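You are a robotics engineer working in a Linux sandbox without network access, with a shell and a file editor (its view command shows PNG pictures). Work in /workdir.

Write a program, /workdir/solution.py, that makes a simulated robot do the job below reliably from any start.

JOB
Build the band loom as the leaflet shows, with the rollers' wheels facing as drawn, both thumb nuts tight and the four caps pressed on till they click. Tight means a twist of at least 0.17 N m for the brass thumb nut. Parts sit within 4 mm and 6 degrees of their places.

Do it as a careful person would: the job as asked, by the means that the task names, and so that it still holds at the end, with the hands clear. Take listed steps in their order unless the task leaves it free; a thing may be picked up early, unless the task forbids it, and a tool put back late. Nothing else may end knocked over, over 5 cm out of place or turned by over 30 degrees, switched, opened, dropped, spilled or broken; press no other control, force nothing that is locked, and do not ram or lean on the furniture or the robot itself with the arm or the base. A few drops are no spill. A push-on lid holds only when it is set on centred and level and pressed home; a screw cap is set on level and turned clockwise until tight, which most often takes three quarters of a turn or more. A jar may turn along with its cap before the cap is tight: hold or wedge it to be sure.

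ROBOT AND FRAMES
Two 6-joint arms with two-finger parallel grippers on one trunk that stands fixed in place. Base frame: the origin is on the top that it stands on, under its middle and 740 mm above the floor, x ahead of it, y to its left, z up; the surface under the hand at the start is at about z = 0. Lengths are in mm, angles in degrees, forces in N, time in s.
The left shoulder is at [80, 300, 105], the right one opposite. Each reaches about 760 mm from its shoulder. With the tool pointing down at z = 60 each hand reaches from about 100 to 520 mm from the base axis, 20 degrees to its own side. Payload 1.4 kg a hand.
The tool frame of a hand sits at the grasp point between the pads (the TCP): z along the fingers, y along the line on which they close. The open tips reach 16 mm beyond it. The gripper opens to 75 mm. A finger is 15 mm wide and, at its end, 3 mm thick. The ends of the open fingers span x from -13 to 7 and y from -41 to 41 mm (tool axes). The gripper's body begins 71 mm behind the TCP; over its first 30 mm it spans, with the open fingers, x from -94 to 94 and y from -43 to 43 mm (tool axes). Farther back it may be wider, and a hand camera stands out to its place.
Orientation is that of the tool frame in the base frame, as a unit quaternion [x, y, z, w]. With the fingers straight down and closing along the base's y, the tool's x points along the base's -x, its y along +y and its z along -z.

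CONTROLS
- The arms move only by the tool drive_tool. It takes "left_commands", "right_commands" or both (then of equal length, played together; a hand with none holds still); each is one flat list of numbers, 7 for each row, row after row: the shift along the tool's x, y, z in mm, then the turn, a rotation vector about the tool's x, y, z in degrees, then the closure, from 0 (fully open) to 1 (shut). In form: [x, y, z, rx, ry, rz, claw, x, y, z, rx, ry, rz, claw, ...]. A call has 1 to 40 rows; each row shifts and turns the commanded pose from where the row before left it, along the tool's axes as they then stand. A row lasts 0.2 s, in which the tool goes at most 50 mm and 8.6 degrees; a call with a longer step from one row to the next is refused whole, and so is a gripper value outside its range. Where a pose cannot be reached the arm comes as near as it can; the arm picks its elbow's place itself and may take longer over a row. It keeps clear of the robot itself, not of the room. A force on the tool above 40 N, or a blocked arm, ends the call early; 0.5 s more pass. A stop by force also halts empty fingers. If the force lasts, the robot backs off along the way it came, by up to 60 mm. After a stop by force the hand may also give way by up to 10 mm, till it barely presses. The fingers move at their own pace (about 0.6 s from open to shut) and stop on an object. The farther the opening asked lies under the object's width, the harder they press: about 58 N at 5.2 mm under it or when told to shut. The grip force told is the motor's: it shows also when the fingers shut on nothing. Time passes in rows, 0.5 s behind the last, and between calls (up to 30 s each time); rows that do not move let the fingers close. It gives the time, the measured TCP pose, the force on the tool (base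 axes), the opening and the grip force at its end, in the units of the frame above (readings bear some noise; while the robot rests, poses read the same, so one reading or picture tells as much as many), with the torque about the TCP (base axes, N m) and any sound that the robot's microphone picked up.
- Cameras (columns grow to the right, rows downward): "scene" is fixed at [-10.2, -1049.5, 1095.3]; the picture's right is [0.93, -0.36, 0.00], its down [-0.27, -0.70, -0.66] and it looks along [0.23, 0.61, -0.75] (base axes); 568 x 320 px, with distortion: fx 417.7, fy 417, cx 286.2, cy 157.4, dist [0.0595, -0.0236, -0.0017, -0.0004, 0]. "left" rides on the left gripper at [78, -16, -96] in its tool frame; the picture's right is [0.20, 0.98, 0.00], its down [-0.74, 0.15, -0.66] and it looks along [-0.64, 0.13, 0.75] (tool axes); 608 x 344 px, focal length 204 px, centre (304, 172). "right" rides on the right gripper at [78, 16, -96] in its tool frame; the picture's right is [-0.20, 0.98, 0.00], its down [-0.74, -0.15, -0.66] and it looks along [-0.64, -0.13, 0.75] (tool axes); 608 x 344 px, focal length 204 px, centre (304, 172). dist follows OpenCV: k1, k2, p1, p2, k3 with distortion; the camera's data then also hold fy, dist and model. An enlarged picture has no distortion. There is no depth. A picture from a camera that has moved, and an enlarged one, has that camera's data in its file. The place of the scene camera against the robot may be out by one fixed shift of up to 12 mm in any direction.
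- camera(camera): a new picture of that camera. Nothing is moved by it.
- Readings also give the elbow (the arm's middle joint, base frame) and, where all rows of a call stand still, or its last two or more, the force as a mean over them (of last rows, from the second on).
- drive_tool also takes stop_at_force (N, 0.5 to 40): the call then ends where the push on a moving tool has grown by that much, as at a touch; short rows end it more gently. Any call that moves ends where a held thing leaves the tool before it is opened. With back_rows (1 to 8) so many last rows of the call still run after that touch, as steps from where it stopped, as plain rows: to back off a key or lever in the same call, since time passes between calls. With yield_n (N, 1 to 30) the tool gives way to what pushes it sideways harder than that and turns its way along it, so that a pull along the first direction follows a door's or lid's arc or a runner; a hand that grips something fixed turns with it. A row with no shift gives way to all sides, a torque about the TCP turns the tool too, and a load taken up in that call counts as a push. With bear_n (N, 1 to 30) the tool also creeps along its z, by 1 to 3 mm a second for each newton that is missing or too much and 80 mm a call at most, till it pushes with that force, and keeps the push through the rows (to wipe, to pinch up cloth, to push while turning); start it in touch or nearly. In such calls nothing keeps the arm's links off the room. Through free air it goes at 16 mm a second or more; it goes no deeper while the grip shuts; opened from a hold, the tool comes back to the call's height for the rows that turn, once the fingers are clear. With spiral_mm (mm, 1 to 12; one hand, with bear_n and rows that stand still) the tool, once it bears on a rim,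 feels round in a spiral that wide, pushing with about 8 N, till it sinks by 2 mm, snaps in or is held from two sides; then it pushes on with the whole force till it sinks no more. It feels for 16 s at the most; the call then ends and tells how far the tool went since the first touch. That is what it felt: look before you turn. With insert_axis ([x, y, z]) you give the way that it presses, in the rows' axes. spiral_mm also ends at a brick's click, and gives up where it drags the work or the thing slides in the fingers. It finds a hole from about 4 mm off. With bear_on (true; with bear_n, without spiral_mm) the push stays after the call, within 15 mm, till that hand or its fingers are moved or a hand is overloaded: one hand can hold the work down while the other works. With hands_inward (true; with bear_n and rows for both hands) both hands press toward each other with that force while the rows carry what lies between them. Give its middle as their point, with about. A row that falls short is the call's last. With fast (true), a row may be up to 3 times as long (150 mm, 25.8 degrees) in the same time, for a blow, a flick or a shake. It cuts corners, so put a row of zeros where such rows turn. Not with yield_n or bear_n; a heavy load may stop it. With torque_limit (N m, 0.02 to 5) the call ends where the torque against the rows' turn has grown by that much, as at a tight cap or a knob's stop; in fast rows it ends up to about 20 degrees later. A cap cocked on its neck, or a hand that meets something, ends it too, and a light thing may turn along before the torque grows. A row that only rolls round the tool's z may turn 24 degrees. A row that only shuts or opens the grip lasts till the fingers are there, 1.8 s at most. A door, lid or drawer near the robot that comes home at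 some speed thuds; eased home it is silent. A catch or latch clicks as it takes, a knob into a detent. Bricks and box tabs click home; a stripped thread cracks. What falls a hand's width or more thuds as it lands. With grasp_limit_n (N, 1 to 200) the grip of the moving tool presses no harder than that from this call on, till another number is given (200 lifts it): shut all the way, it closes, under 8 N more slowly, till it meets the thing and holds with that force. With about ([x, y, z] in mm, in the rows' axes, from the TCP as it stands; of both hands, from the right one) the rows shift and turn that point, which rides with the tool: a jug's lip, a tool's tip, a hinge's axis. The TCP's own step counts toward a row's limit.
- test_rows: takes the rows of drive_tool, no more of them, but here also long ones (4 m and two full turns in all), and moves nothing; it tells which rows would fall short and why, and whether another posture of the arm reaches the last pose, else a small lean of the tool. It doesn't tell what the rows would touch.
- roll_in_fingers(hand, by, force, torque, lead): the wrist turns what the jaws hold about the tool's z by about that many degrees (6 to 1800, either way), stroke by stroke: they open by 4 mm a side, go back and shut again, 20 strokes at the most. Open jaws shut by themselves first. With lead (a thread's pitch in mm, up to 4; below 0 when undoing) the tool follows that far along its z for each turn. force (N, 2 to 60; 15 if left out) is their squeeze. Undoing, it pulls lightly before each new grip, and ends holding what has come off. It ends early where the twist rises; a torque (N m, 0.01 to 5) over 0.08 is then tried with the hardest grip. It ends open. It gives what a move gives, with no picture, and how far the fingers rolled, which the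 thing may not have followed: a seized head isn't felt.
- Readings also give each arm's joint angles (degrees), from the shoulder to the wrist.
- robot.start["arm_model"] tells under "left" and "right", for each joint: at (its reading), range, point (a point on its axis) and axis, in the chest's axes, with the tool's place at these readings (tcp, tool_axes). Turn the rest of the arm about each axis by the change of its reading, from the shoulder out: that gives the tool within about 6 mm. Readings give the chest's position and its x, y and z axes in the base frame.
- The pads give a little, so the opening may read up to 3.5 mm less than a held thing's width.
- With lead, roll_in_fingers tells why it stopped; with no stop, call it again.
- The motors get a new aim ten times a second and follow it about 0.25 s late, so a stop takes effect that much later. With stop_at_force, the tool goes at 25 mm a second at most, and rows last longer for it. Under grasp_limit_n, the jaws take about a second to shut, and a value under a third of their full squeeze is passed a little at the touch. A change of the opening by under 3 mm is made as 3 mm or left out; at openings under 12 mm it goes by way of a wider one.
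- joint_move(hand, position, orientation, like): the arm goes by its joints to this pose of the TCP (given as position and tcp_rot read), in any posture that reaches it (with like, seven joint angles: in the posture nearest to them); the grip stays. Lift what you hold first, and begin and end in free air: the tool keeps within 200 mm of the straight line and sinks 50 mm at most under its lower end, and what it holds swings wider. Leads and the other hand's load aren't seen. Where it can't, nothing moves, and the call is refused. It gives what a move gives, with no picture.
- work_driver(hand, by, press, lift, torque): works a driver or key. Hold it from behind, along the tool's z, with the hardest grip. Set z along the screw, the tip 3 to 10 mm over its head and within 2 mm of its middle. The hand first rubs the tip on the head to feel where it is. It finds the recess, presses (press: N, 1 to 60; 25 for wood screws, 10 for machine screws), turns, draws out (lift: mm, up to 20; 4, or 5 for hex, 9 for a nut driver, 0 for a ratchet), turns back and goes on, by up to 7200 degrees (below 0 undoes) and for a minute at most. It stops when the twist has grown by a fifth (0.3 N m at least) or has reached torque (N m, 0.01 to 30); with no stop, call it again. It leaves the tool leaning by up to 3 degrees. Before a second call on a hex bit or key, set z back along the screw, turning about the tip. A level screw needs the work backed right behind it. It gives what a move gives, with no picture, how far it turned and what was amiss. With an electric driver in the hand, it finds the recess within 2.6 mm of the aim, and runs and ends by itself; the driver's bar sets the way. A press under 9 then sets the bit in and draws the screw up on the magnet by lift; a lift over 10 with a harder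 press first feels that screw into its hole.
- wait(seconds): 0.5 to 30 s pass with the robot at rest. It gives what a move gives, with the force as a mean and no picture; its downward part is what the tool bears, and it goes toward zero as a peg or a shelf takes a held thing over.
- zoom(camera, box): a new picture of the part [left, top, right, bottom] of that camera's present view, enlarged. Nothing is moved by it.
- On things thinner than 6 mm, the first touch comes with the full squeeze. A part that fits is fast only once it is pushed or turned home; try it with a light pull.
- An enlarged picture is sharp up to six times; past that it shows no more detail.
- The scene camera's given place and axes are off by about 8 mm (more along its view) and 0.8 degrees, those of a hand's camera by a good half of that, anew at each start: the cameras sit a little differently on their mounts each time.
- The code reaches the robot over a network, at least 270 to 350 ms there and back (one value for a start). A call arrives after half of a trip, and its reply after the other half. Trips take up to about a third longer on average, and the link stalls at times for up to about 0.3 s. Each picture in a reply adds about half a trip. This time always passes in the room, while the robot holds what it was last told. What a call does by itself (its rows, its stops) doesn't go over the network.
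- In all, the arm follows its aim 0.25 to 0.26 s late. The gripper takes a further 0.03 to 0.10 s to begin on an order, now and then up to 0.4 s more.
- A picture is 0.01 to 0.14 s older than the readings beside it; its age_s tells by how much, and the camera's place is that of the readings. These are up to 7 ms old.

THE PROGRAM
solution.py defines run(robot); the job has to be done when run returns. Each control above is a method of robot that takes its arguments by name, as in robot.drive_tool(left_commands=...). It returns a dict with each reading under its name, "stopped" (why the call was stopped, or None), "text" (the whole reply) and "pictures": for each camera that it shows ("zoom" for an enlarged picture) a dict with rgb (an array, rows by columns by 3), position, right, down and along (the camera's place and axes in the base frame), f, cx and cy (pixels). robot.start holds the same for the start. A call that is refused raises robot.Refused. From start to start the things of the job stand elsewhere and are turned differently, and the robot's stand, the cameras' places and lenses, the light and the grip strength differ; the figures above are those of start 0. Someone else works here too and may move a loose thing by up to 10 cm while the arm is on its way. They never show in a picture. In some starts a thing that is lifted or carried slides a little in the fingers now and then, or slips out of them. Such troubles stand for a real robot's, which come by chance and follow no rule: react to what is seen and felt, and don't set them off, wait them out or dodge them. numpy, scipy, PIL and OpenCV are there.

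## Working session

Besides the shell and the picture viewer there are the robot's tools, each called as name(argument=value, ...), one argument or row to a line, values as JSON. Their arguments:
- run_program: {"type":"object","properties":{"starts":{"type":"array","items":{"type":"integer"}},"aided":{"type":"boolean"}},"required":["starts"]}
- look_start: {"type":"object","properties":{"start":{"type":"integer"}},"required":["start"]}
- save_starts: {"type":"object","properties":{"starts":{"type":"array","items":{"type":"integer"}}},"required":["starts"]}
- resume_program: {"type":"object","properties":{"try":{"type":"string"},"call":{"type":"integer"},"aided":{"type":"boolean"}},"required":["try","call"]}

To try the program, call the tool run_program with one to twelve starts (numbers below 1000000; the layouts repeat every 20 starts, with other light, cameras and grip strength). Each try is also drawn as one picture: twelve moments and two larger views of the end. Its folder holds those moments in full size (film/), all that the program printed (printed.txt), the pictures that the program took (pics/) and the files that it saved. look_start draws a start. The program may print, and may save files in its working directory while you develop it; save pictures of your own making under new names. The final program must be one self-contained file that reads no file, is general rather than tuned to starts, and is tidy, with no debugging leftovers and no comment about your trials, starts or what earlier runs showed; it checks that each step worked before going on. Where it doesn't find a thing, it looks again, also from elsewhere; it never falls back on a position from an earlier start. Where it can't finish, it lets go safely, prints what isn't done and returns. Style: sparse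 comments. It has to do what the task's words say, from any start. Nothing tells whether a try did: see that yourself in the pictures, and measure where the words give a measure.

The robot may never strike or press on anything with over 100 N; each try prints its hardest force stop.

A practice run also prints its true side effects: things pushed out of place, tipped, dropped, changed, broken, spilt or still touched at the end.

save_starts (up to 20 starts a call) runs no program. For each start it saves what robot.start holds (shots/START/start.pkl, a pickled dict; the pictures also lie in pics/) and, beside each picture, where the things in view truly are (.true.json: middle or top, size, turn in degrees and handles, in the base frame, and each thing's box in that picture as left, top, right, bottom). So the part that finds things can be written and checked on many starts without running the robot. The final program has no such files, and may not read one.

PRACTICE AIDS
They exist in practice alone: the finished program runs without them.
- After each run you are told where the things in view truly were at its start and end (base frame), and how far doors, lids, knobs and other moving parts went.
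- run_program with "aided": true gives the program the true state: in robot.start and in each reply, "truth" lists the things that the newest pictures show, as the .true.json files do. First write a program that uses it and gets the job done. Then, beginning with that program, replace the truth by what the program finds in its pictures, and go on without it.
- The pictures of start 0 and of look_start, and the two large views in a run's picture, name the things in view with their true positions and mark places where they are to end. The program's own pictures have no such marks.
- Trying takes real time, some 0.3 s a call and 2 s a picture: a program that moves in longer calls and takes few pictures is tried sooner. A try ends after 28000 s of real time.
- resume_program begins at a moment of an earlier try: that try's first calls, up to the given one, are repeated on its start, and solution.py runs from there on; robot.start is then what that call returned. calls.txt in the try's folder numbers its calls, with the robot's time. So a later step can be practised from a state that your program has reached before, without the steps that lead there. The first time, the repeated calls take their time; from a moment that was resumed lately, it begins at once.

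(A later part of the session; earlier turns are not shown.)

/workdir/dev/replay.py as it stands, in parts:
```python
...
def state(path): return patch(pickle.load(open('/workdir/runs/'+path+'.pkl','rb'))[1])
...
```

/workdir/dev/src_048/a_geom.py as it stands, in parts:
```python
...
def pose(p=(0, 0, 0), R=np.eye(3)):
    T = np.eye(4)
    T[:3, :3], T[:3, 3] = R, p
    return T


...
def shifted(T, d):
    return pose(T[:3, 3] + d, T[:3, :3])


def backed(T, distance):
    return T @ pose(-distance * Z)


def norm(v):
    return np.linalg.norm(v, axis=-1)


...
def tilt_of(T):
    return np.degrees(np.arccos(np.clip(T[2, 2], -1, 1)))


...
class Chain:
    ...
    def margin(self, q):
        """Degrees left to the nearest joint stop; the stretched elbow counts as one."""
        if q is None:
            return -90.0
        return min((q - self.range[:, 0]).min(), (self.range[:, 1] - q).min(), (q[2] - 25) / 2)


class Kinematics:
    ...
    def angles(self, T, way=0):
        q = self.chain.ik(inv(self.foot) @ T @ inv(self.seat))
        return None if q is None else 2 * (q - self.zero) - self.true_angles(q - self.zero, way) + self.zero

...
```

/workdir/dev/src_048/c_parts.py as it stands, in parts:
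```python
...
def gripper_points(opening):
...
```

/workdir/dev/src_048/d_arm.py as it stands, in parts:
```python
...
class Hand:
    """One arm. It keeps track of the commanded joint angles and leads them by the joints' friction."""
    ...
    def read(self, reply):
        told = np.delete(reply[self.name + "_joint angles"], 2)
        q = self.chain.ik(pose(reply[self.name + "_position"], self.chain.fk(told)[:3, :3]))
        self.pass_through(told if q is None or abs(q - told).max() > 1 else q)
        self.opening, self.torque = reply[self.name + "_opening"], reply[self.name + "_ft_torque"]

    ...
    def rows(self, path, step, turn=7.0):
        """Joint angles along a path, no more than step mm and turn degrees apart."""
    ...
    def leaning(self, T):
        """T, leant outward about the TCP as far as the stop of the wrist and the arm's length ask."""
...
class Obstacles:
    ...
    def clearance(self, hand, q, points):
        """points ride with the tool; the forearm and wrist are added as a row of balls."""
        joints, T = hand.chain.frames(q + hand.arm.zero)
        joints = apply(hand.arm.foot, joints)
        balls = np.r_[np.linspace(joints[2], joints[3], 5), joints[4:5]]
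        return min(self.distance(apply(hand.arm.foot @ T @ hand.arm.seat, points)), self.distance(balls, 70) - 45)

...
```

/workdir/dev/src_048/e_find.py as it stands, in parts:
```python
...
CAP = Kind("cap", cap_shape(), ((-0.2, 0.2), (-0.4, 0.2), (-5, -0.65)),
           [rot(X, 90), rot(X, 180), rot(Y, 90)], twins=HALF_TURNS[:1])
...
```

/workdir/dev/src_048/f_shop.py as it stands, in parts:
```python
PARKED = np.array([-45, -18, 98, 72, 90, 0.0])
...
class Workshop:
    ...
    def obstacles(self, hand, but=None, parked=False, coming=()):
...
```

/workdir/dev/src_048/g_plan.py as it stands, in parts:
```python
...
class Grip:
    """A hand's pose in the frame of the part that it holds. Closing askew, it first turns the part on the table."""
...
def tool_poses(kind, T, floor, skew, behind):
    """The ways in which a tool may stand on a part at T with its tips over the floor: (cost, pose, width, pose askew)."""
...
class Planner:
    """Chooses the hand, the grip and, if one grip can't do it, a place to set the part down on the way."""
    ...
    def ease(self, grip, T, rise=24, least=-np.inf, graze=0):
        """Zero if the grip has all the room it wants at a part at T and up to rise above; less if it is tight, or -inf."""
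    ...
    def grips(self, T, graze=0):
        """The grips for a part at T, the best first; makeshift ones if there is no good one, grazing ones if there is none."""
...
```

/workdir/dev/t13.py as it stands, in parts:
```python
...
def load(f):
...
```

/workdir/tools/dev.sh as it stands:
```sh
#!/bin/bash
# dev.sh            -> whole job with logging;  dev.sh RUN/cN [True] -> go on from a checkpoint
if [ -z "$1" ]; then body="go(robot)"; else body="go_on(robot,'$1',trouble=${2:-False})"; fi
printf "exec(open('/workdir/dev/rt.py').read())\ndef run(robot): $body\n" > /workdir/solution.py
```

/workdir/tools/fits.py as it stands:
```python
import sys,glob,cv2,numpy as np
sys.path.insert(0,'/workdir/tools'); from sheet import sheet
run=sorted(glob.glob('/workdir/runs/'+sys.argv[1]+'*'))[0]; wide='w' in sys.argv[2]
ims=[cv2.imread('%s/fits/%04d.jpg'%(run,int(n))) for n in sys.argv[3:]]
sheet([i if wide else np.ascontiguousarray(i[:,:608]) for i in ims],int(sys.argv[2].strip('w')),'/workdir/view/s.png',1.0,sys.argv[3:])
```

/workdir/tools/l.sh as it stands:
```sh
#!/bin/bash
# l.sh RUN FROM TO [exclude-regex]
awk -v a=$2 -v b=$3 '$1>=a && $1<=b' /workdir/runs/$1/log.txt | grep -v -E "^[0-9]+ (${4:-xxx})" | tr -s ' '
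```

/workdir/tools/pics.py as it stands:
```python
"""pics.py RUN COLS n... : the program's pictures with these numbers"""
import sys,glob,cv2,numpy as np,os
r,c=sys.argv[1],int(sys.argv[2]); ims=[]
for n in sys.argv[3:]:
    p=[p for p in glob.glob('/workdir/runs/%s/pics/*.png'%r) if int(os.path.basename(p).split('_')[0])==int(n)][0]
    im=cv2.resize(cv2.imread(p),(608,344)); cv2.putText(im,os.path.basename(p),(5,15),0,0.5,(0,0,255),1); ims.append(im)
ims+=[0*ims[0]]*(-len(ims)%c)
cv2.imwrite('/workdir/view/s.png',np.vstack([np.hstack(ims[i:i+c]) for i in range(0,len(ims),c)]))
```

View /workdir/runs/048_start1035/film.png

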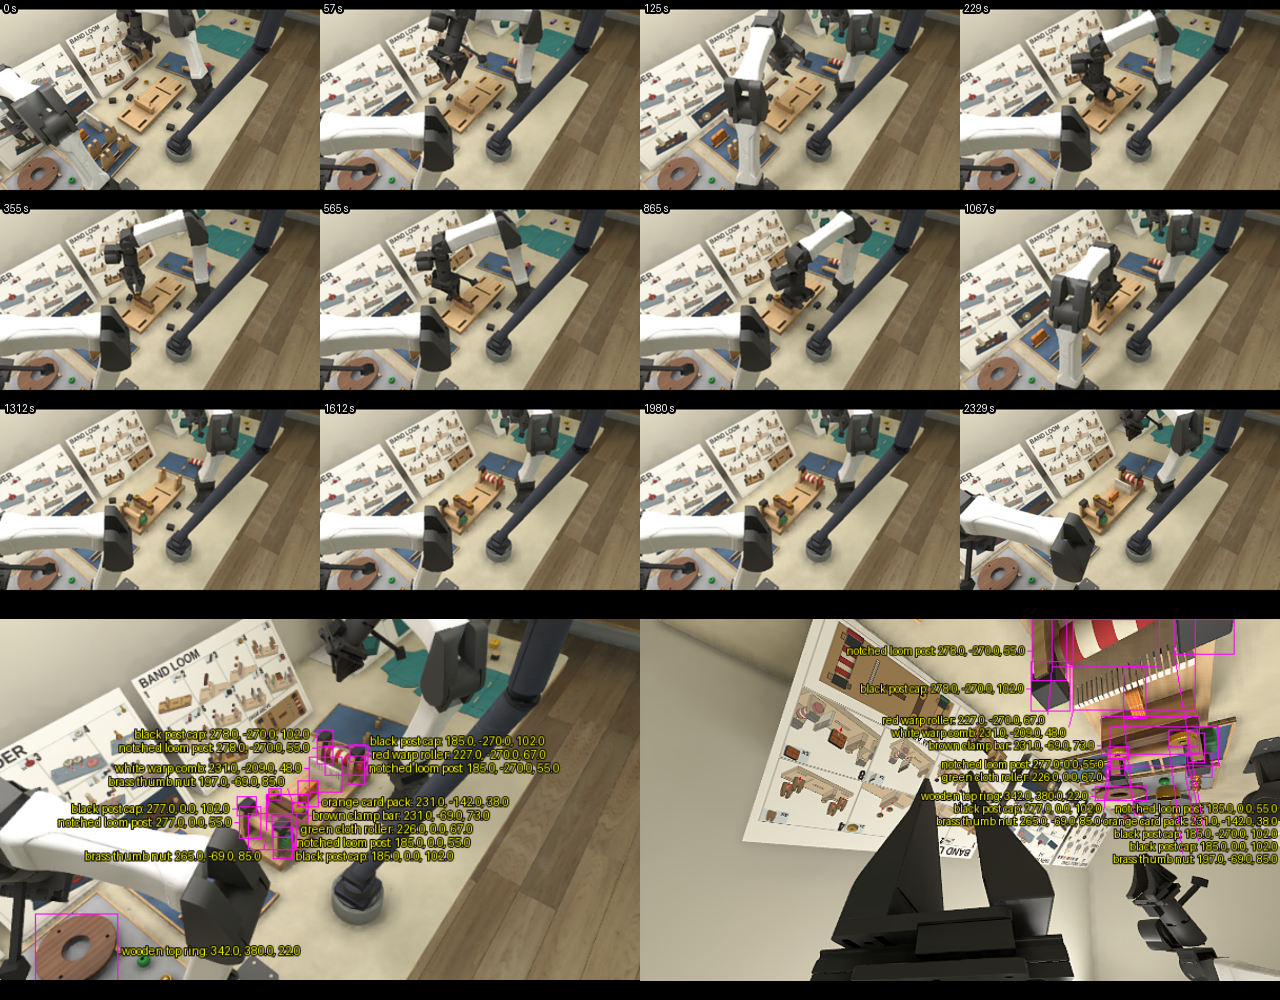

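```bash
cd /workdir && awk '{k=$4; if(k==p){n++} else {if(p=="test_rows"&&n>8) print "tests", s, "-", $1-1, n, t; n=1; s=$1; t=$2; p=k}}' runs/048_start1035/calls.txt; ls runs/048_start1035/pics | grep -v json | grep -v zoom | awk -F_ '$1>1150' | sort -n | tr '\n' ' ' | sed 's/.png//g'; for r in 047_start235 043_start135; do grep -E "plan|room|TROUBLE" runs/$r/log.txt | grep -E "cap|room|TROUBLE" | cut -c1-150; done
```

```text
tests 447 - 588 142 909.6
tests 626 - 646 21 1029.9
tests 728 - 747 20 1158.8
tests 793 - 838 46 1234.7
tests 882 - 905 24 1312.8
tests 1067 - 1142 76 1550.9
tests 1158 - 1269 112 1607.9
tests 1287 - 1396 110 1694.5
tests 1414 - 1523 110 1773.5
tests 1544 - 1653 110 1870.2
tests 1671 - 1782 112 1950.0
tests 1800 - 1865 66 2035.2
1334_right 1337_right 1340_right 1344_right 1462_right 1465_right 1468_right 1472_right 1590_right 1593_right 1596_right 1599_right 1603_right 1721_right 1724_right 1727_right 1731_right 1851_right 1854_right 1857_right 1861_right 1936_left 1940_left 1951_left 1959_left 1966_left 1973_left 1977_left 1987_left 1995_left 1998_left 2001_left 2005_left 2014_left 2023_right 2027_right 2034_right 2039_right 2042_right 2045_right 2048_right 2053_right 2058_right 2064_left 2068_left 2078_left 2083_left 2086_left 2089_left 2094_left 2099_left 455 room [336.28 -94.65   9.25] -0.56 []
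593 room [ 129.43 -188.18    9.46] -17.25 -13.46
593 plan cap [ 129. -188.    9.] ('right', array([ 390., -100.]), -15.2, 24, 32)
630 room [ 84.87 -70.71   9.11] -0.56 []
630 room [388.27 -34.66  10.7 ] 0.0 []
983 plan cap [388. -35.  11.] ('right', 'final', 4.1, 8, 22)
1021 plan cap [ 85. -71.   9.] ('right', 'final', 3.8, 8, 22)
1064 plan cap [336. -95.   9.] ('right', 'final', 3.5, 16, 22)
1101 plan cap [391. -98.  10.] ('right', 'final', -2.7, 8, 22)
82 TROUBLE the bar is not where it was
623 room [ 129.22 -187.99    9.53] -17.25 -13.55
623 plan cap [ 129. -188.   10.] ('right', array([ 390., -100.]), -15.2, 24, 32)
658 room [338.61 -95.58   9.76] -1.28 []
661 room [ 85.48 -70.58   9.2 ] -0.56 []
661 room [389.69 -34.17  10.11] 0.0 []
1024 plan cap [390. -34.  10.] ('right', 'final', 4.0, 8, 22)
1067 plan cap [ 85. -71.   9.] ('right', 'final', 3.8, 8, 22)
1104 plan cap [339. -96.  10.] ('right', 'final', 3.5, 16, 22)
1146 plan cap [390. -99.  10.] ('right', 'final', -2.8, 8, 22)
```

```bash
cd /workdir && ls runs/048_start1035/pics | grep -v json | grep -v zoom | awk -F_ '$1>1080 && $1<1345' | sort -n | tr '\n' ' ' | sed 's/.png//g'; sed -n '1140,1160p' runs/048_start1035/calls.txt | tr '\n' ';'; python3 tools/pics.py 048_start1035 3 1334 1337 1340 1344 1861 1936
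```

```text
1081_right 1085_right 1089_right 1099_right 1104_right 1107_right 1110_right 1115_right 1123_right 1334_right 1337_right 1340_right 1344_right 1140 1586.9 s test_rows;1141 1587.5 s test_rows;1142 1588.1 s test_rows;1143 1589.2 s joint_move;1144 1589.7 s test_rows;1145 1590.1 s test_rows;1146 1590.5 s test_rows;1147 1590.9 s test_rows;1148 1591.3 s test_rows;1149 1591.9 s test_rows;1150 1596.0 s drive_tool;1151 1597.3 s drive_tool;1152 1598.6 s drive_tool;1153 1599.8 s drive_tool;1154 1601.4 s drive_tool;1155 1602.6 s joint_move;1156 1603.0 s test_rows;1157 1607.5 s drive_tool;1158 1607.9 s test_rows;1159 1608.3 s test_rows;1160 1608.7 s test_rows;
```

View /workdir/view/s.png

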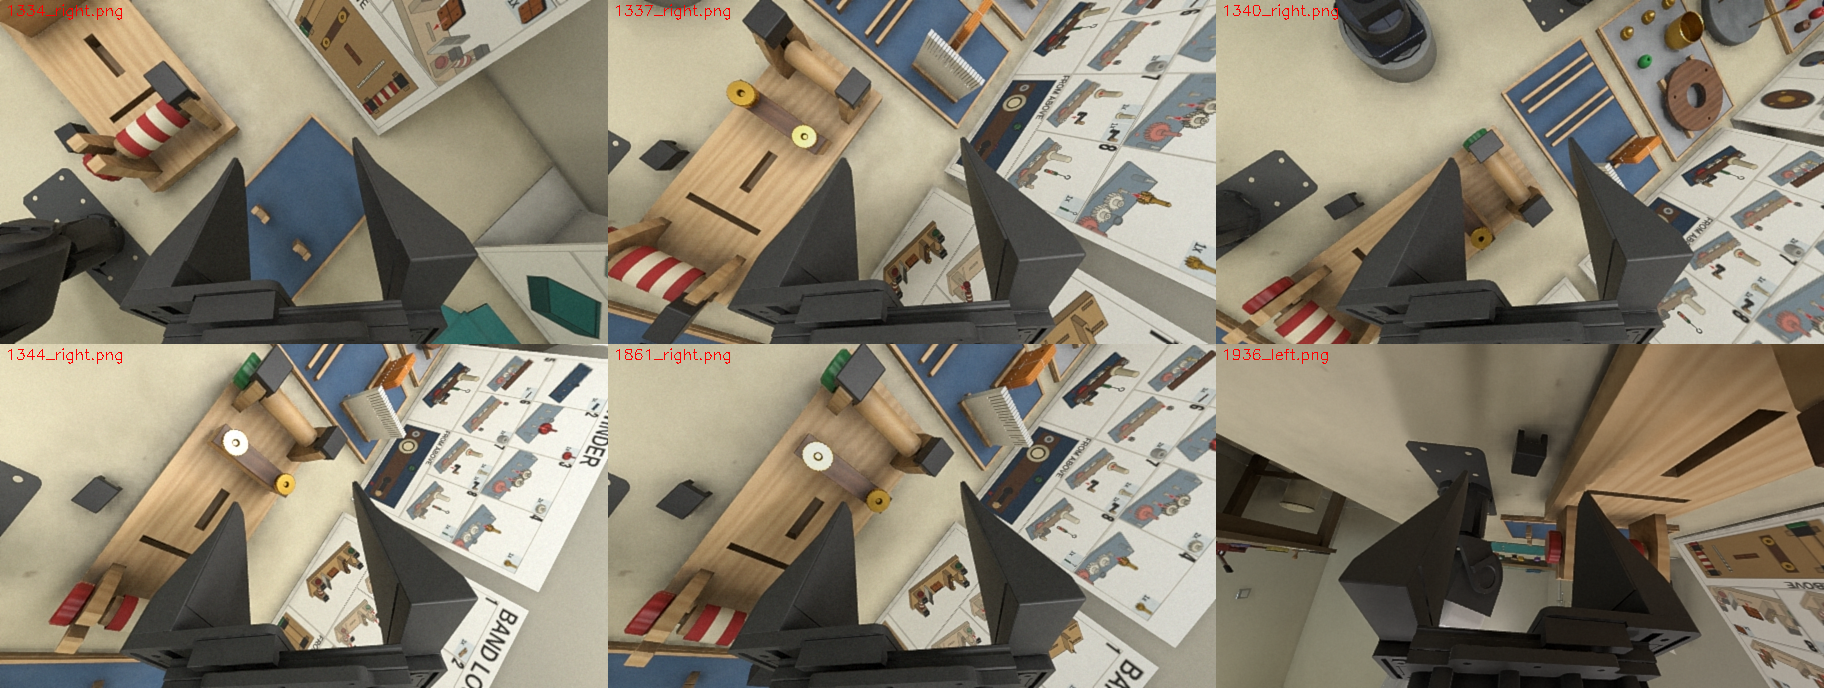

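```bash
cd /workdir && tools/dev.sh && cat dev/t32.py
```

```text
"""kinematic dry run of the whole job on recorded layouts: t32.py scenes... (N = cached scene, run/cN = checkpoint); SEED env perturbs the arms"""
exec(open('/workdir/dev/replay.py').read())
class FakeRobot:
    def __init__(s,st): s.start=pickle.load(open(f'/workdir/shots/{st}/start.pkl','rb'))
def scene(a):
    if '/' in a: return state(a)
    w=Builder(FakeRobot(int(a))); c=pickle.load(open(f'/workdir/view/scene{a}.pkl','rb')); K={k.name:k for k in STOCK}
    w.calibration=Calibration([h.arm for h in w.hands],BASES[int(a)]); w.rack,w.board=c['rack'],c['board']; w.parts=[Part(K[n],T) for n,T in c['parts']]; w.fence()
    for h in w.hands: h.q=np.array([-45,-18,98,72,90,0.])
    return w
BASES=pickle.load(open('/workdir/view/bases.pkl','rb'))
def travel(self,hand,q,opening=None):
    points=gripper_points(round(max(hand.opening,opening or 0)))
    if hand.load: c=apply(hand.in_tool,hand.load.kind.shape.corners()); points=np.r_[points,c,c-hand.slide()*hand.tool[2,:3]]
    try: p=self.obstacles(hand).route(hand,hand.q,q,points); self.s+='~'*(len(p)==5)
    except Trouble: self.s+='[NOWAY]'
    hand.q=q
Builder.travel=travel
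Hand.reaches=lambda self,path: max(q[2] for q in path)<149
def dry(w,tag):
    t0=time.time(); o=[]
    w.steps=leaflet()
    def pick(part,grip): w.latest=part; o.append('early%s%s'%(tuple(part.pose[:2,3].round().astype(int).tolist()),grip.hand.name[0]))
    def set_down(hand,T): w.latest.pose=T
    w.pick,w.set_down=pick,set_down
    for step in w.steps:
        if step is w.steps[3]: w.make_room()
        w.s=step.kind.name[:3]+':'; done=False
        for _ in range(4):
            for part in sorted([p for p in w.parts if p.kind is step.kind and p.goal is None],key=lambda p:(p is not step.part,apply(inv(w.base),p.pose[:3,3])[0])):
                pl=Planner(w,part,step); grip,T,final=pl.choose(pl.grips(part.pose))
                if grip: break
            else:
                w.s+='NONE'+str([tuple(p.pose[:2,3].round().astype(int).tolist()) for p in w.parts if p.kind is step.kind and p.goal is None]); break
            hand=grip.hand; step.part=part; w.s+='%s%d%s'%(hand.name[0].upper(),round(180-tilt_of(grip.pose)),'w' if grip.width!=HOLDS[step.kind][0][2] else '')
            try:
                w.park(w.hands[hand is w.left]); w.travel(hand,hand.angles(backed(part.pose@grip.approach,grip.stand_off)),75); w.s+="s"*grip.askew+("%s"%hand.q.round().astype(int).tolist() if hand.q[2]>128 and os.environ.get("Q") else "")
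                hand.q=hand.angles(part.pose@grip.approach); hand.load,hand.in_tool,hand.opening=part,inv(grip.pose),grip.width; hand.q=hand.angles(shifted(hand.tool,(40+hand.slide())*Z))
                w.travel(hand,hand.angles(shifted(T@grip.pose,((step.entry if final else 5)+max(25,12+hand.slide()))*Z)))
                hand.q=hand.angles(backed(T@grip.pose,grip.stand_off))
            except Trouble as e: w.s+='[%s]'%e
            hand.load,hand.opening,part.pose=None,grip.opening,T
            if final: break
            w.s+='>'
        if step.kind is NUT: g,span,_=pl.turning_grip(w.hands); w.s+='(%s%d)'%(g.hand.name[0],span)
        part.goal=step.goal; o.append(w.s)
    print(tag,'%.0fs'%(time.time()-t0),' '.join(o),flush=True)
if __name__=='__main__':
  for a in sys.argv[1:]:
    w=scene(a)
    if os.environ.get('SEED'):
        r=np.random.default_rng([int(os.environ['SEED']),sum(map(ord,a))])
        for h in w.hands: h.arm.set(r.normal(size=30)*0.8)
    dry(w,a)
```

run_program(
  starts=[1035,1055,1075],
)

```text
start 1035: the program ran to its end; ended at 1936 s after 1349 calls; force stops 0; side effects: none; picture: runs/049_start1035/film.png
truly, at the start (base frame, mm): notched loom post middle [171.0, 205.0, 54.0], turned -90.0 degrees; notched loom post middle [236.0, 205.0, 54.0], turned -90.0 degrees; notched loom post middle [171.0, 123.0, 54.0], turned -90.0 degrees; notched loom post middle [236.0, 123.0, 54.0], turned -90.0 degrees; green cloth roller middle [195.0, -421.0, 30.0], turned -83.0 degrees; red warp roller middle [204.0, -492.0, 30.0], turned -83.0 degrees; white warp comb middle [346.0, 116.0, 47.0], turned -90.0 degrees; orange card pack middle [336.0, 200.0, 37.0], turned -90.0 degrees; brown clamp bar middle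 [408.0, -175.0, 6.0], turned 2.0 degrees; black post cap middle [133.0, -189.0, 10.0], turned -97.0 degrees; black post cap middle [394.0, -34.0, 10.0], turned -137.0 degrees; black post cap middle [342.0, -96.0, 10.0], turned 106.0 degrees; black post cap middle [87.0, -70.0, 10.0], turned -161.0 degrees; brass thumb nut middle [341.0, -391.0, 15.0], turned -138.0 degrees; brass thumb nut middle [348.0, -228.0, 7.0], turned 121.0 degrees; wooden top ring middle [342.0, 380.0, 22.0], turned -90.0 degrees
truly, at the end (base frame, mm): notched loom post middle [186.0, 0.0, 55.0], turned -90.0 degrees; notched loom post middle [278.0, 0.0, 55.0], turned -90.0 degrees; notched loom post middle [186.0, -270.0, 55.0], turned -90.0 degrees; notched loom post middle [278.0, -269.0, 55.0], turned -90.0 degrees; green cloth roller middle [226.0, 0.0, 67.0], turned -90.0 degrees; red warp roller middle [226.0, -270.0, 67.0], turned -90.0 degrees; white warp comb middle [232.0, -209.0, 48.0], turned 90.0 degrees; orange card pack middle [231.0, -143.0, 38.0], turned -90.0 degrees; brown clamp bar middle [232.0, -69.0, 73.0], turned 90.0 degrees; black post cap middle [186.0, -270.0, 102.0], turned -91.0 degrees; black post cap middle [278.0, 0.0, 102.0], turned -90.0 degrees; black post cap middle [278.0, -269.0, 102.0], turned 90.0 degrees; black post cap middle [186.0, 0.0, 102.0], turned -91.0 degrees; brass thumb nut middle [198.0, -69.0, 85.0], turned 99.0 degrees; brass thumb nut middle [266.0, -69.0, 85.0], turned -102.0 degrees; wooden top ring middle [342.0, 380.0, 22.0], turned -90.0 degrees
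The loom is built.

start 1055: the program ran to its end; ended at 1711 s after 1410 calls; force stops 0; side effects: none; picture: runs/049_start1055/film.png
truly, at the start (base frame, mm): notched loom post middle [171.0, 205.0, 54.0], turned -90.0 degrees; notched loom post middle [236.0, 205.0, 54.0], turned -90.0 degrees; notched loom post middle [171.0, 123.0, 54.0], turned -90.0 degrees; notched loom post middle [236.0, 123.0, 54.0], turned -90.0 degrees; green cloth roller middle [195.0, -421.0, 30.0], turned -83.0 degrees; red warp roller middle [204.0, -492.0, 30.0], turned -83.0 degrees; white warp comb middle [346.0, 116.0, 47.0], turned -90.0 degrees; orange card pack middle [336.0, 200.0, 37.0], turned -90.0 degrees; brown clamp bar middle [408.0, -175.0, 6.0], turned 2.0 degrees; black post cap middle [133.0, -189.0, 10.0], turned -97.0 degrees; black post cap middle [394.0, -34.0, 10.0], turned -137.0 degrees; black post cap middle [342.0, -96.0, 10.0], turned 106.0 degrees; black post cap middle [87.0, -70.0, 10.0], turned -161.0 degrees; brass thumb nut middle [341.0, -391.0, 15.0], turned -138.0 degrees; brass thumb nut middle [348.0, -228.0, 7.0], turned 121.0 degrees; wooden top ring middle [342.0, 380.0, 22.0], turned -90.0 degrees
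truly, at the end (base frame, mm): notched loom post middle [187.0, -7.0, 55.0], turned -90.0 degrees; notched loom post middle [279.0, -7.0, 55.0], turned -90.0 degrees; notched loom post middle [186.0, -277.0, 55.0], turned -90.0 degrees; notched loom post middle [278.0, -277.0, 55.0], turned -90.0 degrees; green cloth roller middle [228.0, -6.0, 67.0], turned -90.0 degrees; red warp roller middle [228.0, -277.0, 67.0], turned -90.0 degrees; white warp comb middle [232.0, -216.0, 48.0], turned 90.0 degrees; orange card pack middle [233.0, -149.0, 38.0], turned -90.0 degrees; brown clamp bar middle [232.0, -76.0, 73.0], turned 90.0 degrees; black post cap middle [186.0, -277.0, 102.0], turned -91.0 degrees; black post cap middle [279.0, -7.0, 102.0], turned -90.0 degrees; black post cap middle [278.0, -277.0, 102.0], turned 90.0 degrees; black post cap middle [187.0, -7.0, 102.0], turned -90.0 degrees; brass thumb nut middle [199.0, -76.0, 85.0], turned 4.0 degrees; brass thumb nut middle [267.0, -76.0, 85.0], turned -12.0 degrees; wooden top ring middle [342.0, 380.0, 22.0], turned -90.0 degrees
1150 Trying the cap again: out of reach
The loom is built.

start 1075: the program ran to its end; ended at 1950 s after 1389 calls; force stops 0; side effects: none; picture: runs/049_start1075/film.png
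truly, at the start (base frame, mm): notched loom post middle [171.0, 205.0, 54.0], turned -90.0 degrees; notched loom post middle [236.0, 205.0, 54.0], turned -90.0 degrees; notched loom post middle [171.0, 123.0, 54.0], turned -90.0 degrees; notched loom post middle [236.0, 123.0, 54.0], turned -90.0 degrees; green cloth roller middle [195.0, -421.0, 30.0], turned -83.0 degrees; red warp roller middle [204.0, -492.0, 30.0], turned -83.0 degrees; white warp comb middle [346.0, 116.0, 47.0], turned -90.0 degrees; orange card pack middle [336.0, 200.0, 37.0], turned -90.0 degrees; brown clamp bar middle [408.0, -175.0, 6.0], turned 2.0 degrees; black post cap middle [133.0, -189.0, 10.0], turned -97.0 degrees; black post cap middle [394.0, -34.0, 10.0], turned -137.0 degrees; black post cap middle [342.0, -96.0, 10.0], turned 106.0 degrees; black post cap middle [87.0, -70.0, 10.0], turned -161.0 degrees; brass thumb nut middle [341.0, -391.0, 15.0], turned -138.0 degrees; brass thumb nut middle [348.0, -228.0, 7.0], turned 121.0 degrees; wooden top ring middle [342.0, 380.0, 22.0], turned -90.0 degrees
truly, at the end (base frame, mm): notched loom post middle [186.0, -8.0, 55.0], turned -90.0 degrees; notched loom post middle [278.0, -8.0, 55.0], turned -90.0 degrees; notched loom post middle [186.0, -278.0, 55.0], turned -90.0 degrees; notched loom post middle [278.0, -278.0, 55.0], turned -90.0 degrees; green cloth roller middle [225.0, -8.0, 67.0], turned -90.0 degrees; red warp roller middle [226.0, -278.0, 67.0], turned -90.0 degrees; white warp comb middle [232.0, -216.0, 48.0], turned -90.0 degrees; orange card pack middle [232.0, -151.0, 38.0], turned -90.0 degrees; brown clamp bar middle [232.0, -77.0, 73.0], turned 90.0 degrees; black post cap middle [186.0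, -278.0, 102.0], turned -90.0 degrees; black post cap middle [278.0, -8.0, 102.0], turned -90.0 degrees; black post cap middle [278.0, -278.0, 102.0], turned 90.0 degrees; black post cap middle [186.0, -8.0, 102.0], turned -90.0 degrees; brass thumb nut middle [198.0, -77.0, 85.0], turned 103.0 degrees; brass thumb nut middle [266.0, -77.0, 85.0], turned -11.0 degrees; wooden top ring middle [342.0, 380.0, 22.0], turned -90.0 degrees
1250 Trying the comb again: the comb has not met the bottom
The loom is built.
```

```bash
cd /workdir && cp dev/solution_048.py solution.py; for r in 049_start1035 049_start1055 049_start1075; do echo $r; grep -E "plan|room|TROUBLE" runs/$r/log.txt | grep -E "cap|room|TROUBLE|comb" | cut -c1-150; ls runs/$r | grep '^c[0-9]' | sort -V | tr '\n' ' '; done; tools/l.sh 049_start1075 1205 1310 "sight" | tr -s ' ' | cut -c1-130; python3 - <<'EOF'
import pickle
s=pickle.load(open('/workdir/shots/235/start.pkl','rb'))
print(s['arm_model']['left']['range'])
EOF
```

```text
049_start1035
444 room [337.03 -95.33   9.19] -0.56 []
447 room [ 85.21 -69.37   9.81] -0.56 []
573 room [ 130.16 -188.8     9.73] -17.95 -14.43
573 plan cap [ 130. -189.   10.] ('right', array([ 390., -100.]), -16.1, 24, 32)
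605 room [391.92 -34.02   8.94] 0.0 []
994 plan cap [392. -34.   9.] ('right', 'final', 3.8, 8, 22)
1055 plan cap [ 85. -69.  10.] ('right', 'final', 3.8, 8, 22)
1093 plan cap [337. -95.   9.] ('right', 'final', 3.0, 16, 22)
1133 plan cap [ 393. -100.   11.] ('right', 'final', -2.7, 8, 22)
1260 plan comb [341. 117.  47.] ('right', 'final', 5.5, 8, 8)
c79.pkl c116.pkl c280.pkl c444.pkl c660.pkl c722.pkl c770.pkl c831.pkl c926.pkl c994.pkl c1052.pkl c1093.pkl c1130.pkl c1259.pkl c1296.pkl c1339.pkl 049_start1055
561 room [ 127.82 -190.24    9.53] -16.56 -13.77
563 room [ 78.9  -68.74   9.3 ] -0.56 []
563 room [335.36 -94.69  10.1 ] -0.56 []
563 room [387.02 -34.5    8.21] 0.0 []
933 plan cap [387. -35.   8.] ('right', 'final', 4.0, 8, 22)
976 plan cap [ 79. -69.   9.] ('right', 'final', 3.8, 9, 22)
1013 plan cap [335. -95.  10.] ('right', 'final', 4.3, 8, 22)
1138 plan cap [ 128. -190.   10.] ('right', array([ 350., -120.]), -22.6, 8, 32)
1150 TROUBLE out of reach
1245 plan cap [ 125. -189.    9.] ('right', array([ 350., -120.]), -24.9, 1, 32)
1289 plan cap [ 349. -121.    9.] ('right', 'final', -1.8, 0, 22)
1330 plan comb [338. 116.  47.] ('right', 'final', 5.7, 8, 8)
c78.pkl c115.pkl c271.pkl c425.pkl c614.pkl c675.pkl c720.pkl c785.pkl c873.pkl c933.pkl c972.pkl c1013.pkl c1055.pkl c1150.pkl c1329.pkl c1365.pkl c1400.pkl 049_start1075
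608 room [ 125.48 -190.82    9.85] -16.56 -13.49
608 plan cap [ 125. -191.   10.] ('right', array([ 390., -100.]), -15.1, 23, 32)
648 room [335.59 -97.39   8.65] -1.0 []
653 room [ 81.02 -72.45   7.96] -0.56 []
653 room [381.77 -42.91  10.02] 0.0 []
1040 plan cap [382. -43.  10.] ('right', 'final', 4.0, 8, 22)
1087 plan cap [ 81. -72.   8.] ('right', 'final', 3.8, 8, 22)
1130 plan cap [336. -97.   9.] ('right', 'final', 3.6, 8, 22)
1176 plan cap [ 390. -100.   10.] ('right', 'final', -3.5, 8, 22)
1216 plan comb [338. 114.  47.] ('right', 'final', 5.7, 8, 8)
1250 TROUBLE the comb has not met the bottom
1267 plan comb [349.  -1.  39.] ('right', 'final', 9.9, 8, 8)
c78.pkl c119.pkl c279.pkl c463.pkl c709.pkl c774.pkl c825.pkl c889.pkl c985.pkl c1040.pkl c1082.pkl c1130.pkl c1171.pkl c1215.pkl c1250.pkl c1327.pkl c1379.pkl 1206 load 0.92 66 [-0.02 0.01 0.03 -0.08 -0. 0.06]
1206 off [-1.03 0.64 1.42 -0.66 0.16 -0.04]
1206 sunk 1.41 [0. 0. 0.] [-0.64 -1.04 0. ] [0. 0. 0.]
1207 press 11 False
1208 press 14 False
1209 press 17 False
1210 press 20 True
1215 fitted cap 0.98 62 [ 134.77 -45.88 98.93 2.49 -0.11 -179.88]
1215 DONE cap
1216 plan comb [338. 114. 47.] ('right', 'final', 5.7, 8, 8)
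1220 part comb 1.0 76 0.98 [-0.02 2.42 -0.51 -0.05 -0.34 -0.08]
1224 part comb 0.97 58 0.98 [ 0.08 0.51 0.68 -0.25 -0.21 0.05]
1230 settled (np.float64(1.8449614547613788), np.float64(0.2865444083536081))
1231 shut 7.1 [ 0.84 -0.73 -1.9 0.19 -0.06 -0.03]
1234 load 1.0 48 [ 1.51 0.44 0.9 -0.34 1.93 0.61]
1239 load 1.0 66 [-2.35 -0.81 5.02 -0.22 -1.1 -0.7 ]
1239 off [ 0.18 -3.89 56.31 -1.43 -0.04 0.56]
1242 load 0.98 66 [ 0.01 -0.04 -0.19 -0.12 -0.11 -0.08]
1242 off [-1.52 1.31 22.66 -0.04 0.15 0.21]
1242 steer 22.66 miss 2.2
1245 load 1.0 66 [ 0.07 -0.07 -0.09 0.05 0.08 0.07]
1245 off [-0.57 -0.92 23.56 0.15 0.24 -0.17]
1245 steer 23.55 miss 1.35
1246 sink 23.55 12.65 1.0
1247 sink 12.65 1.72 0.26
1248 sink 1.72 -4.64 0.86
1250 load 1.0 38 [ 0.01 -0.07 -0. 0.07 0.04 0.07]
1250 off [-0.39 -0.11 -4.4 0.18 -0.02 0.02]
1250 sunk -4.4 [0. 0. 0.] [ 0.09 -0.37 -0. ] [0. 0. 0.]
1250 TROUBLE the comb has not met the bottom
1255 load 1.0 67 [-1.26 -0.22 6.38 -0.58 0.73 -0.14]
1260 load 0.87 62 [ 0.09 -0.04 -0.4 0.08 -0.07 0.1 ]
1261 steer 5.05 miss 2.57
1262 down -3.66
1267 part comb 0.94 104 0.94 [ 2.33 -0.08 0.28 -0.02 -0.16 0.21]
1267 plan comb [349. -1. 39.] ('right', 'final', 9.9, 8, 8)
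1271 part comb 0.99 89 0.99 [ 0.73 -0.93 -1.71 0.34 -0.15 0.08]
1275 part comb 1.0 89 1.0 [-0.3 -0.36 -0.19 0.04 0.1 0.04]
1279 settled (np.float64(0.4911797805973559), np.float64(0.09322598808291778))
1280 shut 7.1 [-0.44 -0.16 0.23 -0.04 0.09 0.04]
1283 load 0.99 70 [ 0.48 -0.03 -0.29 -0.53 -0. 0.1 ]
1288 load 1.0 76 [ 0.11 0.1 -0.14 -0.09 0.07 -0.25]
1288 off [-0.07 -2.36 48.3 0.03 -0.18 0.14]
1291 load 1.0 69 [ 0.63 -0.02 0.13 0.09 1. 0.26]
1291 off [ 0.36 -1.97 24.36 -0.75 -0.08 -0.11]
1291 steer 24.36 miss 2.55
1294 load 0.99 78 [ 1.08 0.25 -0. -0.65 1.54 0.25]
1294 off [-0.34 -1.6 24.18 -1.42 0.8 -0.31]
1294 steer 24.18 miss 2.76
1297 load 0.99 68 [ 1.17 -0.02 0.09 -0.08 1.65 0.59]
1297 off [-0.44 -1.53 24.49 -1.66 0.46 -0.52]
1297 steer 24.49 miss 2.9
1300 load 0.95 86 [ 0.31 0.23 -0.28 -0.93 0.19 0.08]
1300 off [-0.03 -1.78 22.11 -0.32 0.64 -0.08]
1300 steer 22.11 miss 2.07
1301 sink 22.11 19.23 2.68
1302 sink 19.23 17.65 2.28
1304 load 0.96 74 [ 0.1 -0.12 -0.23 0.59 2.01 -0.06]
1304 off [-0.42 -0.2 18.99 -1.67 0.09 -0.08]
1304 sunk 17.4 [0. 0. 0.] [-0.21 0.4 0. ] [0. 0. 0.]
1307 load 0.96 71 [ 0.68 0.04 -0.14 -0.16 0.91 0.34]
1307 off [-0.36 -0.67 20.73 -1.8 0.09 -0.39]
1307 steer 20.73 miss 3.06
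1310 load 1.0 59 [-4.31 -0.46 0.08 1.8 -5.38 -1.5 ]
1310 off [ 2.14 7.78 25.29 5.53 -2.1 1.61]
1310 steer 25.29 miss 11.8
[[-148.0, 173.0], [-88.0, 118.0], [0.0, 0.0], [2.0, 175.0], [-88.0, 88.0], [2.0, 178.0], [-118.0, 118.0]]
```

```bash
cd /workdir && tools/l.sh 049_start1075 1310 1328 "sight" | tr -s ' ' | cut -c1-130; python3 tools/fits.py 049_start1075 2 1239 1250 1304 1310; cat > dev/t76.py <<'EOF'
exec(open('/workdir/dev/replay.py').read())
Hand.reaches=lambda self,path: True
for path in sys.argv[1:]:
    w=state(path); w.steps=pickle.load(open('/workdir/runs/'+path+'.pkl','rb'))[2]['steps']
    for h in w.hands: h.q=PARKED
    part=min([p for p in w.parts if p.kind is CAP],key=lambda p:norm(p.pose[:2,3]-(130,-189)))
    step=[s for s in w.steps if s.kind is CAP and not s.done][0]
    pl=Planner(w,part,step); T=part.pose; print(path,T[:3,3],'mast',w.mast[:2,3])
    h=w.left; rows=[]
    for cost,G,width,askew in tool_poses(CAP,T,0,0,4):
        g=Grip(h,CAP,G,width); tool=T@G; at=h.arm.angles(tool); m=h.chain.margin(at)
        if m<-3: continue
        m2=h.chain.margin(h.arm.angles(shifted(tool,24*Z))); bf=h.arm.angles(h.leaning(backed(tool,g.stand_off)))
        pts=gripper_points(round(g.opening)); ob=pl.obstacles[h]
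        rows.append((round(cost,1),width,round(180-tilt_of(tool)),at.round(),round(m,1),round(m2,1),round(h.chain.margin(bf),1),round(ob.clearance(h,at,pts[pts[:,2]<=5]),1),bf is not None and round(ob.clearance(h,bf,gripper_points(75)),1),round(pl.ease(g,T),1)))
    for r in rows: print('  ',*r)
    for g in pl.grips(T)[:6]: print('  G',g.hand.name,round(g.merit,1),g.width,round(180-tilt_of(T@g.pose)),g.hand.arm.angles(T@g.pose).round())
EOF
python3 dev/t76.py 049_start1055/c1055 049_start1035/c444 047_start235/c452
```

```text
1310 load 1.0 59 [-4.31 -0.46 0.08 1.8 -5.38 -1.5 ]
1310 off [ 2.14 7.78 25.29 5.53 -2.1 1.61]
1310 steer 25.29 miss 11.8
1313 load 1.0 59 [ 0.04 0.01 0.02 -0.02 0.03 0. ]
1313 off [ 2.5 1.12 20.99 -0.6 -0.4 0.08]
1313 steer 20.98 miss 2.54
1316 load 1.0 59 [ 0. -0.01 -0.02 -0.04 0.01 0.01]
1316 off [ 1.67 1.74 23.13 0. 0.01 -0.48]
1316 steer 23.13 miss 1.76
1317 sink 23.13 12.78 1.11
1318 sink 12.78 3.24 0.78
1319 sink 3.24 -1.0 0.83
1320 sink -1.0 -1.04 0.88
1322 load 1.0 44 [-0.01 -0.01 -0.01 -0.01 0.01 0. ]
1322 off [ 0.23 0.27 -0.33 0.4 0.28 -0.13]
1322 sunk -0.33 [ 0.8 -0.4 0. ] [ 0.27 -0.23 -0. ] [ 0.08 -0.16 0. ]
1327 fitted comb 1.0 73 [73.89 0.08 42.79 -0.83 0.12 -0.16]
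1327 DONE comb
1327 plan card pack [328. 198. 37.] ('left', 'final', 2.7, 16, 12)
049_start1055/c1055 [ 127.82 -190.24    9.53] mast [-4.97 -0.62]
   6.6 22 56 [ 76.  23. 119. -16.  72.  -9.] 46.8 45.7 49.3 -11.8 -7.9 -inf
   5.2 22 48 [ 77.  24. 110.  -1.  74. -10.] 42.4 41.1 45.1 -8.7 -5.1 -inf
   4.1 22 40 [ 78.  27. 100.  13.  76. -11.] 37.4 35.9 39.2 3.1 -3.6 -inf
   3.0 22 32 [ 79.  32.  88.  27.  79. -12.] 31.7 30.0 32.6 4.2 -1.1 -inf
   2.1 22 24 [ 80.  39.  75.  42.  81. -12.] 25.1 23.1 25.1 0.9 11.4 -inf
   1.2 22 16 [ 81.  47.  59.  57.  84. -12.] 17.1 14.5 15.6 -11.2 -6.0 -inf
   0.6 22 8 [ 81.  61.  35.  76.  86. -12.] 5.0 -2.0 6.3 -23.9 -19.1 -inf
   7.6 32 56 [ 94.  50.  64.  63. 144.  89.] 19.4 17.6 11.4 -32.5 -54.0 -inf
   6.2 32 48 [ 92.  49.  62.  63. 136.  87.] 18.7 16.7 12.9 -21.0 -40.0 -inf
   5.1 32 40 [ 90.  49.  60.  65. 127.  84.] 17.6 15.3 12.8 -9.0 -24.5 -inf
   4.0 32 32 [ 87.  49.  57.  67. 119.  82.] 16.1 13.5 11.2 -8.1 -15.5 -inf
   3.1 32 24 [ 84.  51.  53.  70. 111.  79.] 14.1 11.2 8.5 -3.4 -13.6 -inf
   2.2 32 16 [ 81.  53.  48.  73. 103.  77.] 11.6 8.2 4.3 3.3 -5.2 -inf
   1.6 32 8 [79. 57. 42. 78. 95. 75.] 8.4 2.9 7.5 8.9 -2.1 -inf
   1.0 32 0 [76. 62. 33. 84. 88. 72.] 3.8 -90.0 3.8 7.3 2.9 -inf
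   2.2 32 16 [  80.   59.   37.   87.   72. -104.] 0.7 -7.9 7.3 3.0 -0.1 -inf
   1.6 32 8 [  83.   55.   46.   80.   80. -101.] 7.6 1.2 7.7 -3.7 -2.2 -inf
   1.0 32 0 [ 86.  52.  52.  75.  88. -98.] 12.8 7.2 2.8 -16.3 -16.3 -inf
   1.6 32 8 [ 89.  51.  56.  71.  96. -95.] 15.6 11.4 7.5 -11.0 -19.8 -inf
   2.2 32 16 [ 91.  50.  59.  68. 104. -93.] 17.2 14.8 10.9 -17.7 -23.6 -inf
   3.1 32 24 [ 94.  50.  62.  66. 112. -90.] 18.5 16.6 13.3 -29.3 -38.2 -inf
   4.0 32 32 [ 96.  51.  64.  64. 120. -88.] 19.4 17.7 14.8 -40.4 -50.3 -inf
   5.1 32 40 [ 98.  53.  65.  62. 128. -86.] 19.9 18.5 15.3 -50.8 -59.3 -inf
   6.2 32 48 [ 99.  56.  65.  62. 136. -83.] 20.0 18.9 14.6 -60.2 -54.6 -inf
   7.6 32 56 [100.  59.  64.  62. 144. -80.] 19.6 18.9 12.2 -63.7 -43.8 -inf
   12.6 32 56 [ 94.  50.  63.  64. 144.  89.] 18.9 16.9 11.1 -31.6 -51.4 -inf
   11.2 32 48 [ 92.  49.  61.  65. 136.  86.] 18.2 16.0 12.6 -19.9 -37.2 -inf
   10.1 32 40 [ 89.  48.  59.  66. 127.  84.] 17.0 14.5 12.4 -8.0 -22.0 -inf
   9.0 32 32 [ 87.  49.  56.  69. 119.  81.] 15.4 12.6 10.9 -10.2 -15.5 -inf
   8.1 32 24 [ 84.  51.  52.  72. 111.  79.] 13.3 10.0 8.1 -5.0 -11.4 -inf
   7.2 32 16 [ 81.  53.  46.  75. 103.  77.] 10.6 6.2 3.9 1.7 -4.1 -inf
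   6.6 32 8 [79. 57. 39. 80. 95. 75.] 7.1 -0.2 7.3 10.1 -2.2 -inf
   6.0 32 0 [76. 63. 28. 87. 88. 72.] 0.7 -90.0 3.8 8.0 2.9 -inf
   7.2 32 16 [  80.   60.   34.   89.   72. -104.] -1.5 -13.5 7.0 2.6 -0.2 -inf
   6.6 32 8 [  83.   55.   43.   82.   80. -101.] 5.6 -1.4 7.5 -3.7 -2.2 -inf
   6.0 32 0 [ 86.  52.  50.  77.  88. -98.] 10.8 4.8 2.8 -16.6 -16.3 -inf
   6.6 32 8 [ 89.  50.  55.  73.  96. -95.] 14.8 9.4 7.4 -12.7 -19.9 -inf
   7.2 32 16 [ 91.  50.  58.  70. 104. -93.] 16.6 13.1 10.8 -17.3 -22.2 -inf
   8.1 32 24 [ 94.  50.  61.  67. 112. -90.] 17.9 15.9 13.2 -28.7 -36.3 -inf
   9.0 32 32 [ 96.  51.  63.  65. 120. -88.] 18.9 17.1 14.7 -39.6 -48.3 -inf
   10.1 32 40 [ 98.  53.  64.  64. 128. -86.] 19.5 18.0 15.3 -49.8 -58.4 -inf
   11.2 32 48 [ 99.  55.  64.  63. 136. -83.] 19.7 18.5 14.6 -59.2 -57.3 -inf
   12.6 32 56 [100.  58.  64.  63. 144. -80.] 19.4 18.5 12.3 -65.1 -47.1 -inf
  G right -4.0 32 0 [ 78. -35. 152.  61.  90. -93.]
  G right -4.6 32 8 [  66.  -32.  150.   64.   83. -104.]
  G right -4.6 32 8 [ 89. -34. 153.  60.  98. -81.]
  G right -5.2 32 16 [100. -30. 154.  58. 106. -70.]
  G right -6.0 22 0 [ 65. -19. 144.  53.  91. -16.]
  G right -6.1 32 24 [109. -23. 154.  57. 112. -60.]
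049_start1035/c444 [ 130.16 -188.8     9.73] mast [-3.05 -0.51]
   6.6 22 56 [ 76.  23. 118. -16.  71.  -8.] 46.6 45.6 49.6 -12.2 -8.5 -inf
   5.2 22 48 [ 77.  24. 110.  -1.  73. -10.] 42.3 41.0 44.9 -7.6 14.8 -inf
   4.1 22 40 [ 78.  28. 100.  14.  76. -11.] 37.3 35.8 39.1 1.8 10.9 -inf
   3.0 22 32 [ 79.  33.  88.  28.  78. -12.] 31.5 29.8 32.5 1.8 12.3 -inf
   2.1 22 24 [ 80.  39.  75.  42.  81. -12.] 25.0 23.0 24.9 1.8 12.5 -inf
   1.2 22 16 [ 80.  48.  59.  57.  83. -12.] 16.9 14.3 15.4 -10.2 -5.3 -inf
   0.6 22 8 [ 81.  61.  34.  76.  85. -12.] 4.7 -3.2 5.9 -23.2 -18.4 -inf
   7.6 32 56 [ 94.  50.  65.  62. 144.  89.] 19.8 18.1 12.1 -31.6 -52.2 -inf
   6.2 32 48 [ 92.  48.  63.  63. 135.  86.] 19.1 17.1 13.5 -20.2 -38.7 -inf
   5.1 32 40 [ 89.  48.  61.  64. 127.  84.] 18.0 15.7 13.2 -8.3 -23.8 -inf
   4.0 32 32 [ 87.  49.  58.  67. 119.  82.] 16.4 13.8 11.6 -6.9 -14.3 -inf
   3.1 32 24 [ 84.  50.  54.  70. 111.  79.] 14.4 11.5 8.8 -2.2 -12.6 -inf
   2.2 32 16 [ 81.  53.  49.  73. 103.  77.] 11.9 8.5 4.6 4.1 -4.0 -inf
   1.6 32 8 [78. 57. 42. 78. 95. 75.] 8.7 3.3 6.5 9.5 -1.2 -inf
   1.0 32 0 [76. 62. 33. 84. 87. 72.] 4.0 -90.0 3.5 7.3 3.1 -inf
   2.2 32 16 [  80.   59.   37.   88.   72. -104.] 0.5 -8.2 7.5 3.4 1.2 -inf
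   1.6 32 8 [  83.   55.   46.   81.   80. -101.] 7.4 1.0 7.8 -3.9 -1.0 -inf
   1.0 32 0 [ 86.  52.  52.  75.  88. -98.] 12.7 7.0 2.6 -16.1 -16.4 -inf
   1.6 32 8 [ 89.  51.  56.  71.  96. -95.] 15.7 11.3 7.4 -10.7 -19.7 -inf
   2.2 32 16 [ 91.  50.  60.  68. 104. -93.] 17.4 14.8 10.8 -17.6 -23.5 -inf
   3.1 32 24 [ 94.  50.  62.  66. 112. -90.] 18.6 16.7 13.3 -29.1 -38.1 -inf
   4.0 32 32 [ 96.  51.  64.  64. 120. -88.] 19.5 17.9 14.9 -40.1 -49.6 -inf
   5.1 32 40 [ 98.  53.  65.  62. 128. -85.] 20.0 18.7 15.4 -50.4 -58.4 -inf
   6.2 32 48 [ 99.  56.  65.  62. 136. -83.] 20.2 19.1 14.8 -59.7 -54.5 -inf
   7.6 32 56 [100.  59.  65.  62. 144. -80.] 19.9 19.1 12.6 -64.7 -44.4 -inf
   12.6 32 56 [ 94.  49.  64.  63. 144.  89.] 19.3 17.4 11.8 -30.7 -49.6 -inf
   11.2 32 48 [ 92.  48.  62.  64. 135.  86.] 18.5 16.4 13.2 -19.2 -36.3 -inf
   10.1 32 40 [ 89.  48.  60.  66. 127.  84.] 17.3 14.9 12.9 -7.3 -21.3 -inf
   9.0 32 32 [ 87.  49.  56.  68. 119.  81.] 15.7 12.9 11.3 -10.3 -14.4 -inf
   8.1 32 24 [ 84.  50.  52.  71. 111.  79.] 13.6 10.4 8.4 -3.9 -10.4 -inf
   7.2 32 16 [ 81.  53.  47.  75. 103.  77.] 10.9 6.4 4.2 2.4 -3.6 -inf
   6.6 32 8 [78. 57. 40. 80. 95. 75.] 7.4 0.1 7.5 9.4 -1.1 -inf
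   6.0 32 0 [76. 63. 29. 87. 87. 72.] 0.9 -90.0 3.5 8.6 3.2 -inf
   7.2 32 16 [  80.   60.   34.   90.   72. -104.] -1.8 -90.0 7.2 3.3 1.1 -inf
   6.6 32 8 [  83.   55.   44.   83.   80. -101.] 5.3 -1.6 7.6 -3.8 -1.0 -inf
   6.0 32 0 [ 86.  52.  50.  77.  88. -98.] 10.6 4.6 2.6 -16.6 -16.3 -inf
   6.6 32 8 [ 89.  50.  55.  73.  96. -95.] 14.8 9.3 7.3 -12.5 -19.8 -inf
   7.2 32 16 [ 91.  50.  58.  70. 104. -93.] 16.7 13.0 10.7 -17.2 -22.1 -inf
   8.1 32 24 [ 93.  50.  61.  67. 112. -90.] 18.1 16.0 13.2 -28.5 -36.1 -inf
   9.0 32 32 [ 96.  51.  63.  65. 120. -88.] 19.1 17.3 14.8 -39.3 -47.6 -inf
   10.1 32 40 [ 98.  53.  64.  64. 128. -86.] 19.7 18.2 15.4 -49.4 -57.4 -inf
   11.2 32 48 [ 99.  55.  65.  63. 136. -83.] 19.9 18.7 14.8 -58.7 -57.3 -inf
   12.6 32 56 [100.  58.  64.  63. 144. -80.] 19.6 18.7 12.6 -65.8 -47.7 -inf
  G right -4.0 32 0 [ 78. -34. 151.  61.  90. -93.]
  G right -4.6 32 8 [  67.  -32.  149.   63.   82. -104.]
  G right -4.6 32 8 [ 89. -33. 153.  59.  98. -82.]
  G right -5.2 32 16 [100. -29. 154.  58. 105. -71.]
  G right -5.9 22 8 [ 61. -28. 148.  51.  87. -20.]
  G right -6.1 32 24 [109. -23. 154.  57. 112. -61.]Traceback (most recent call last):
  File "/workdir/dev/t76.py", line 4, in <module>
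    w=state(path); w.steps=pickle.load(open('/workdir/runs/'+path+'.pkl','rb'))[2]['steps']
  File "<string>", line 12, in state
FileNotFoundError: [Errno 2] No such file or directory: '/workdir/runs/047_start235/c452.pkl'
```

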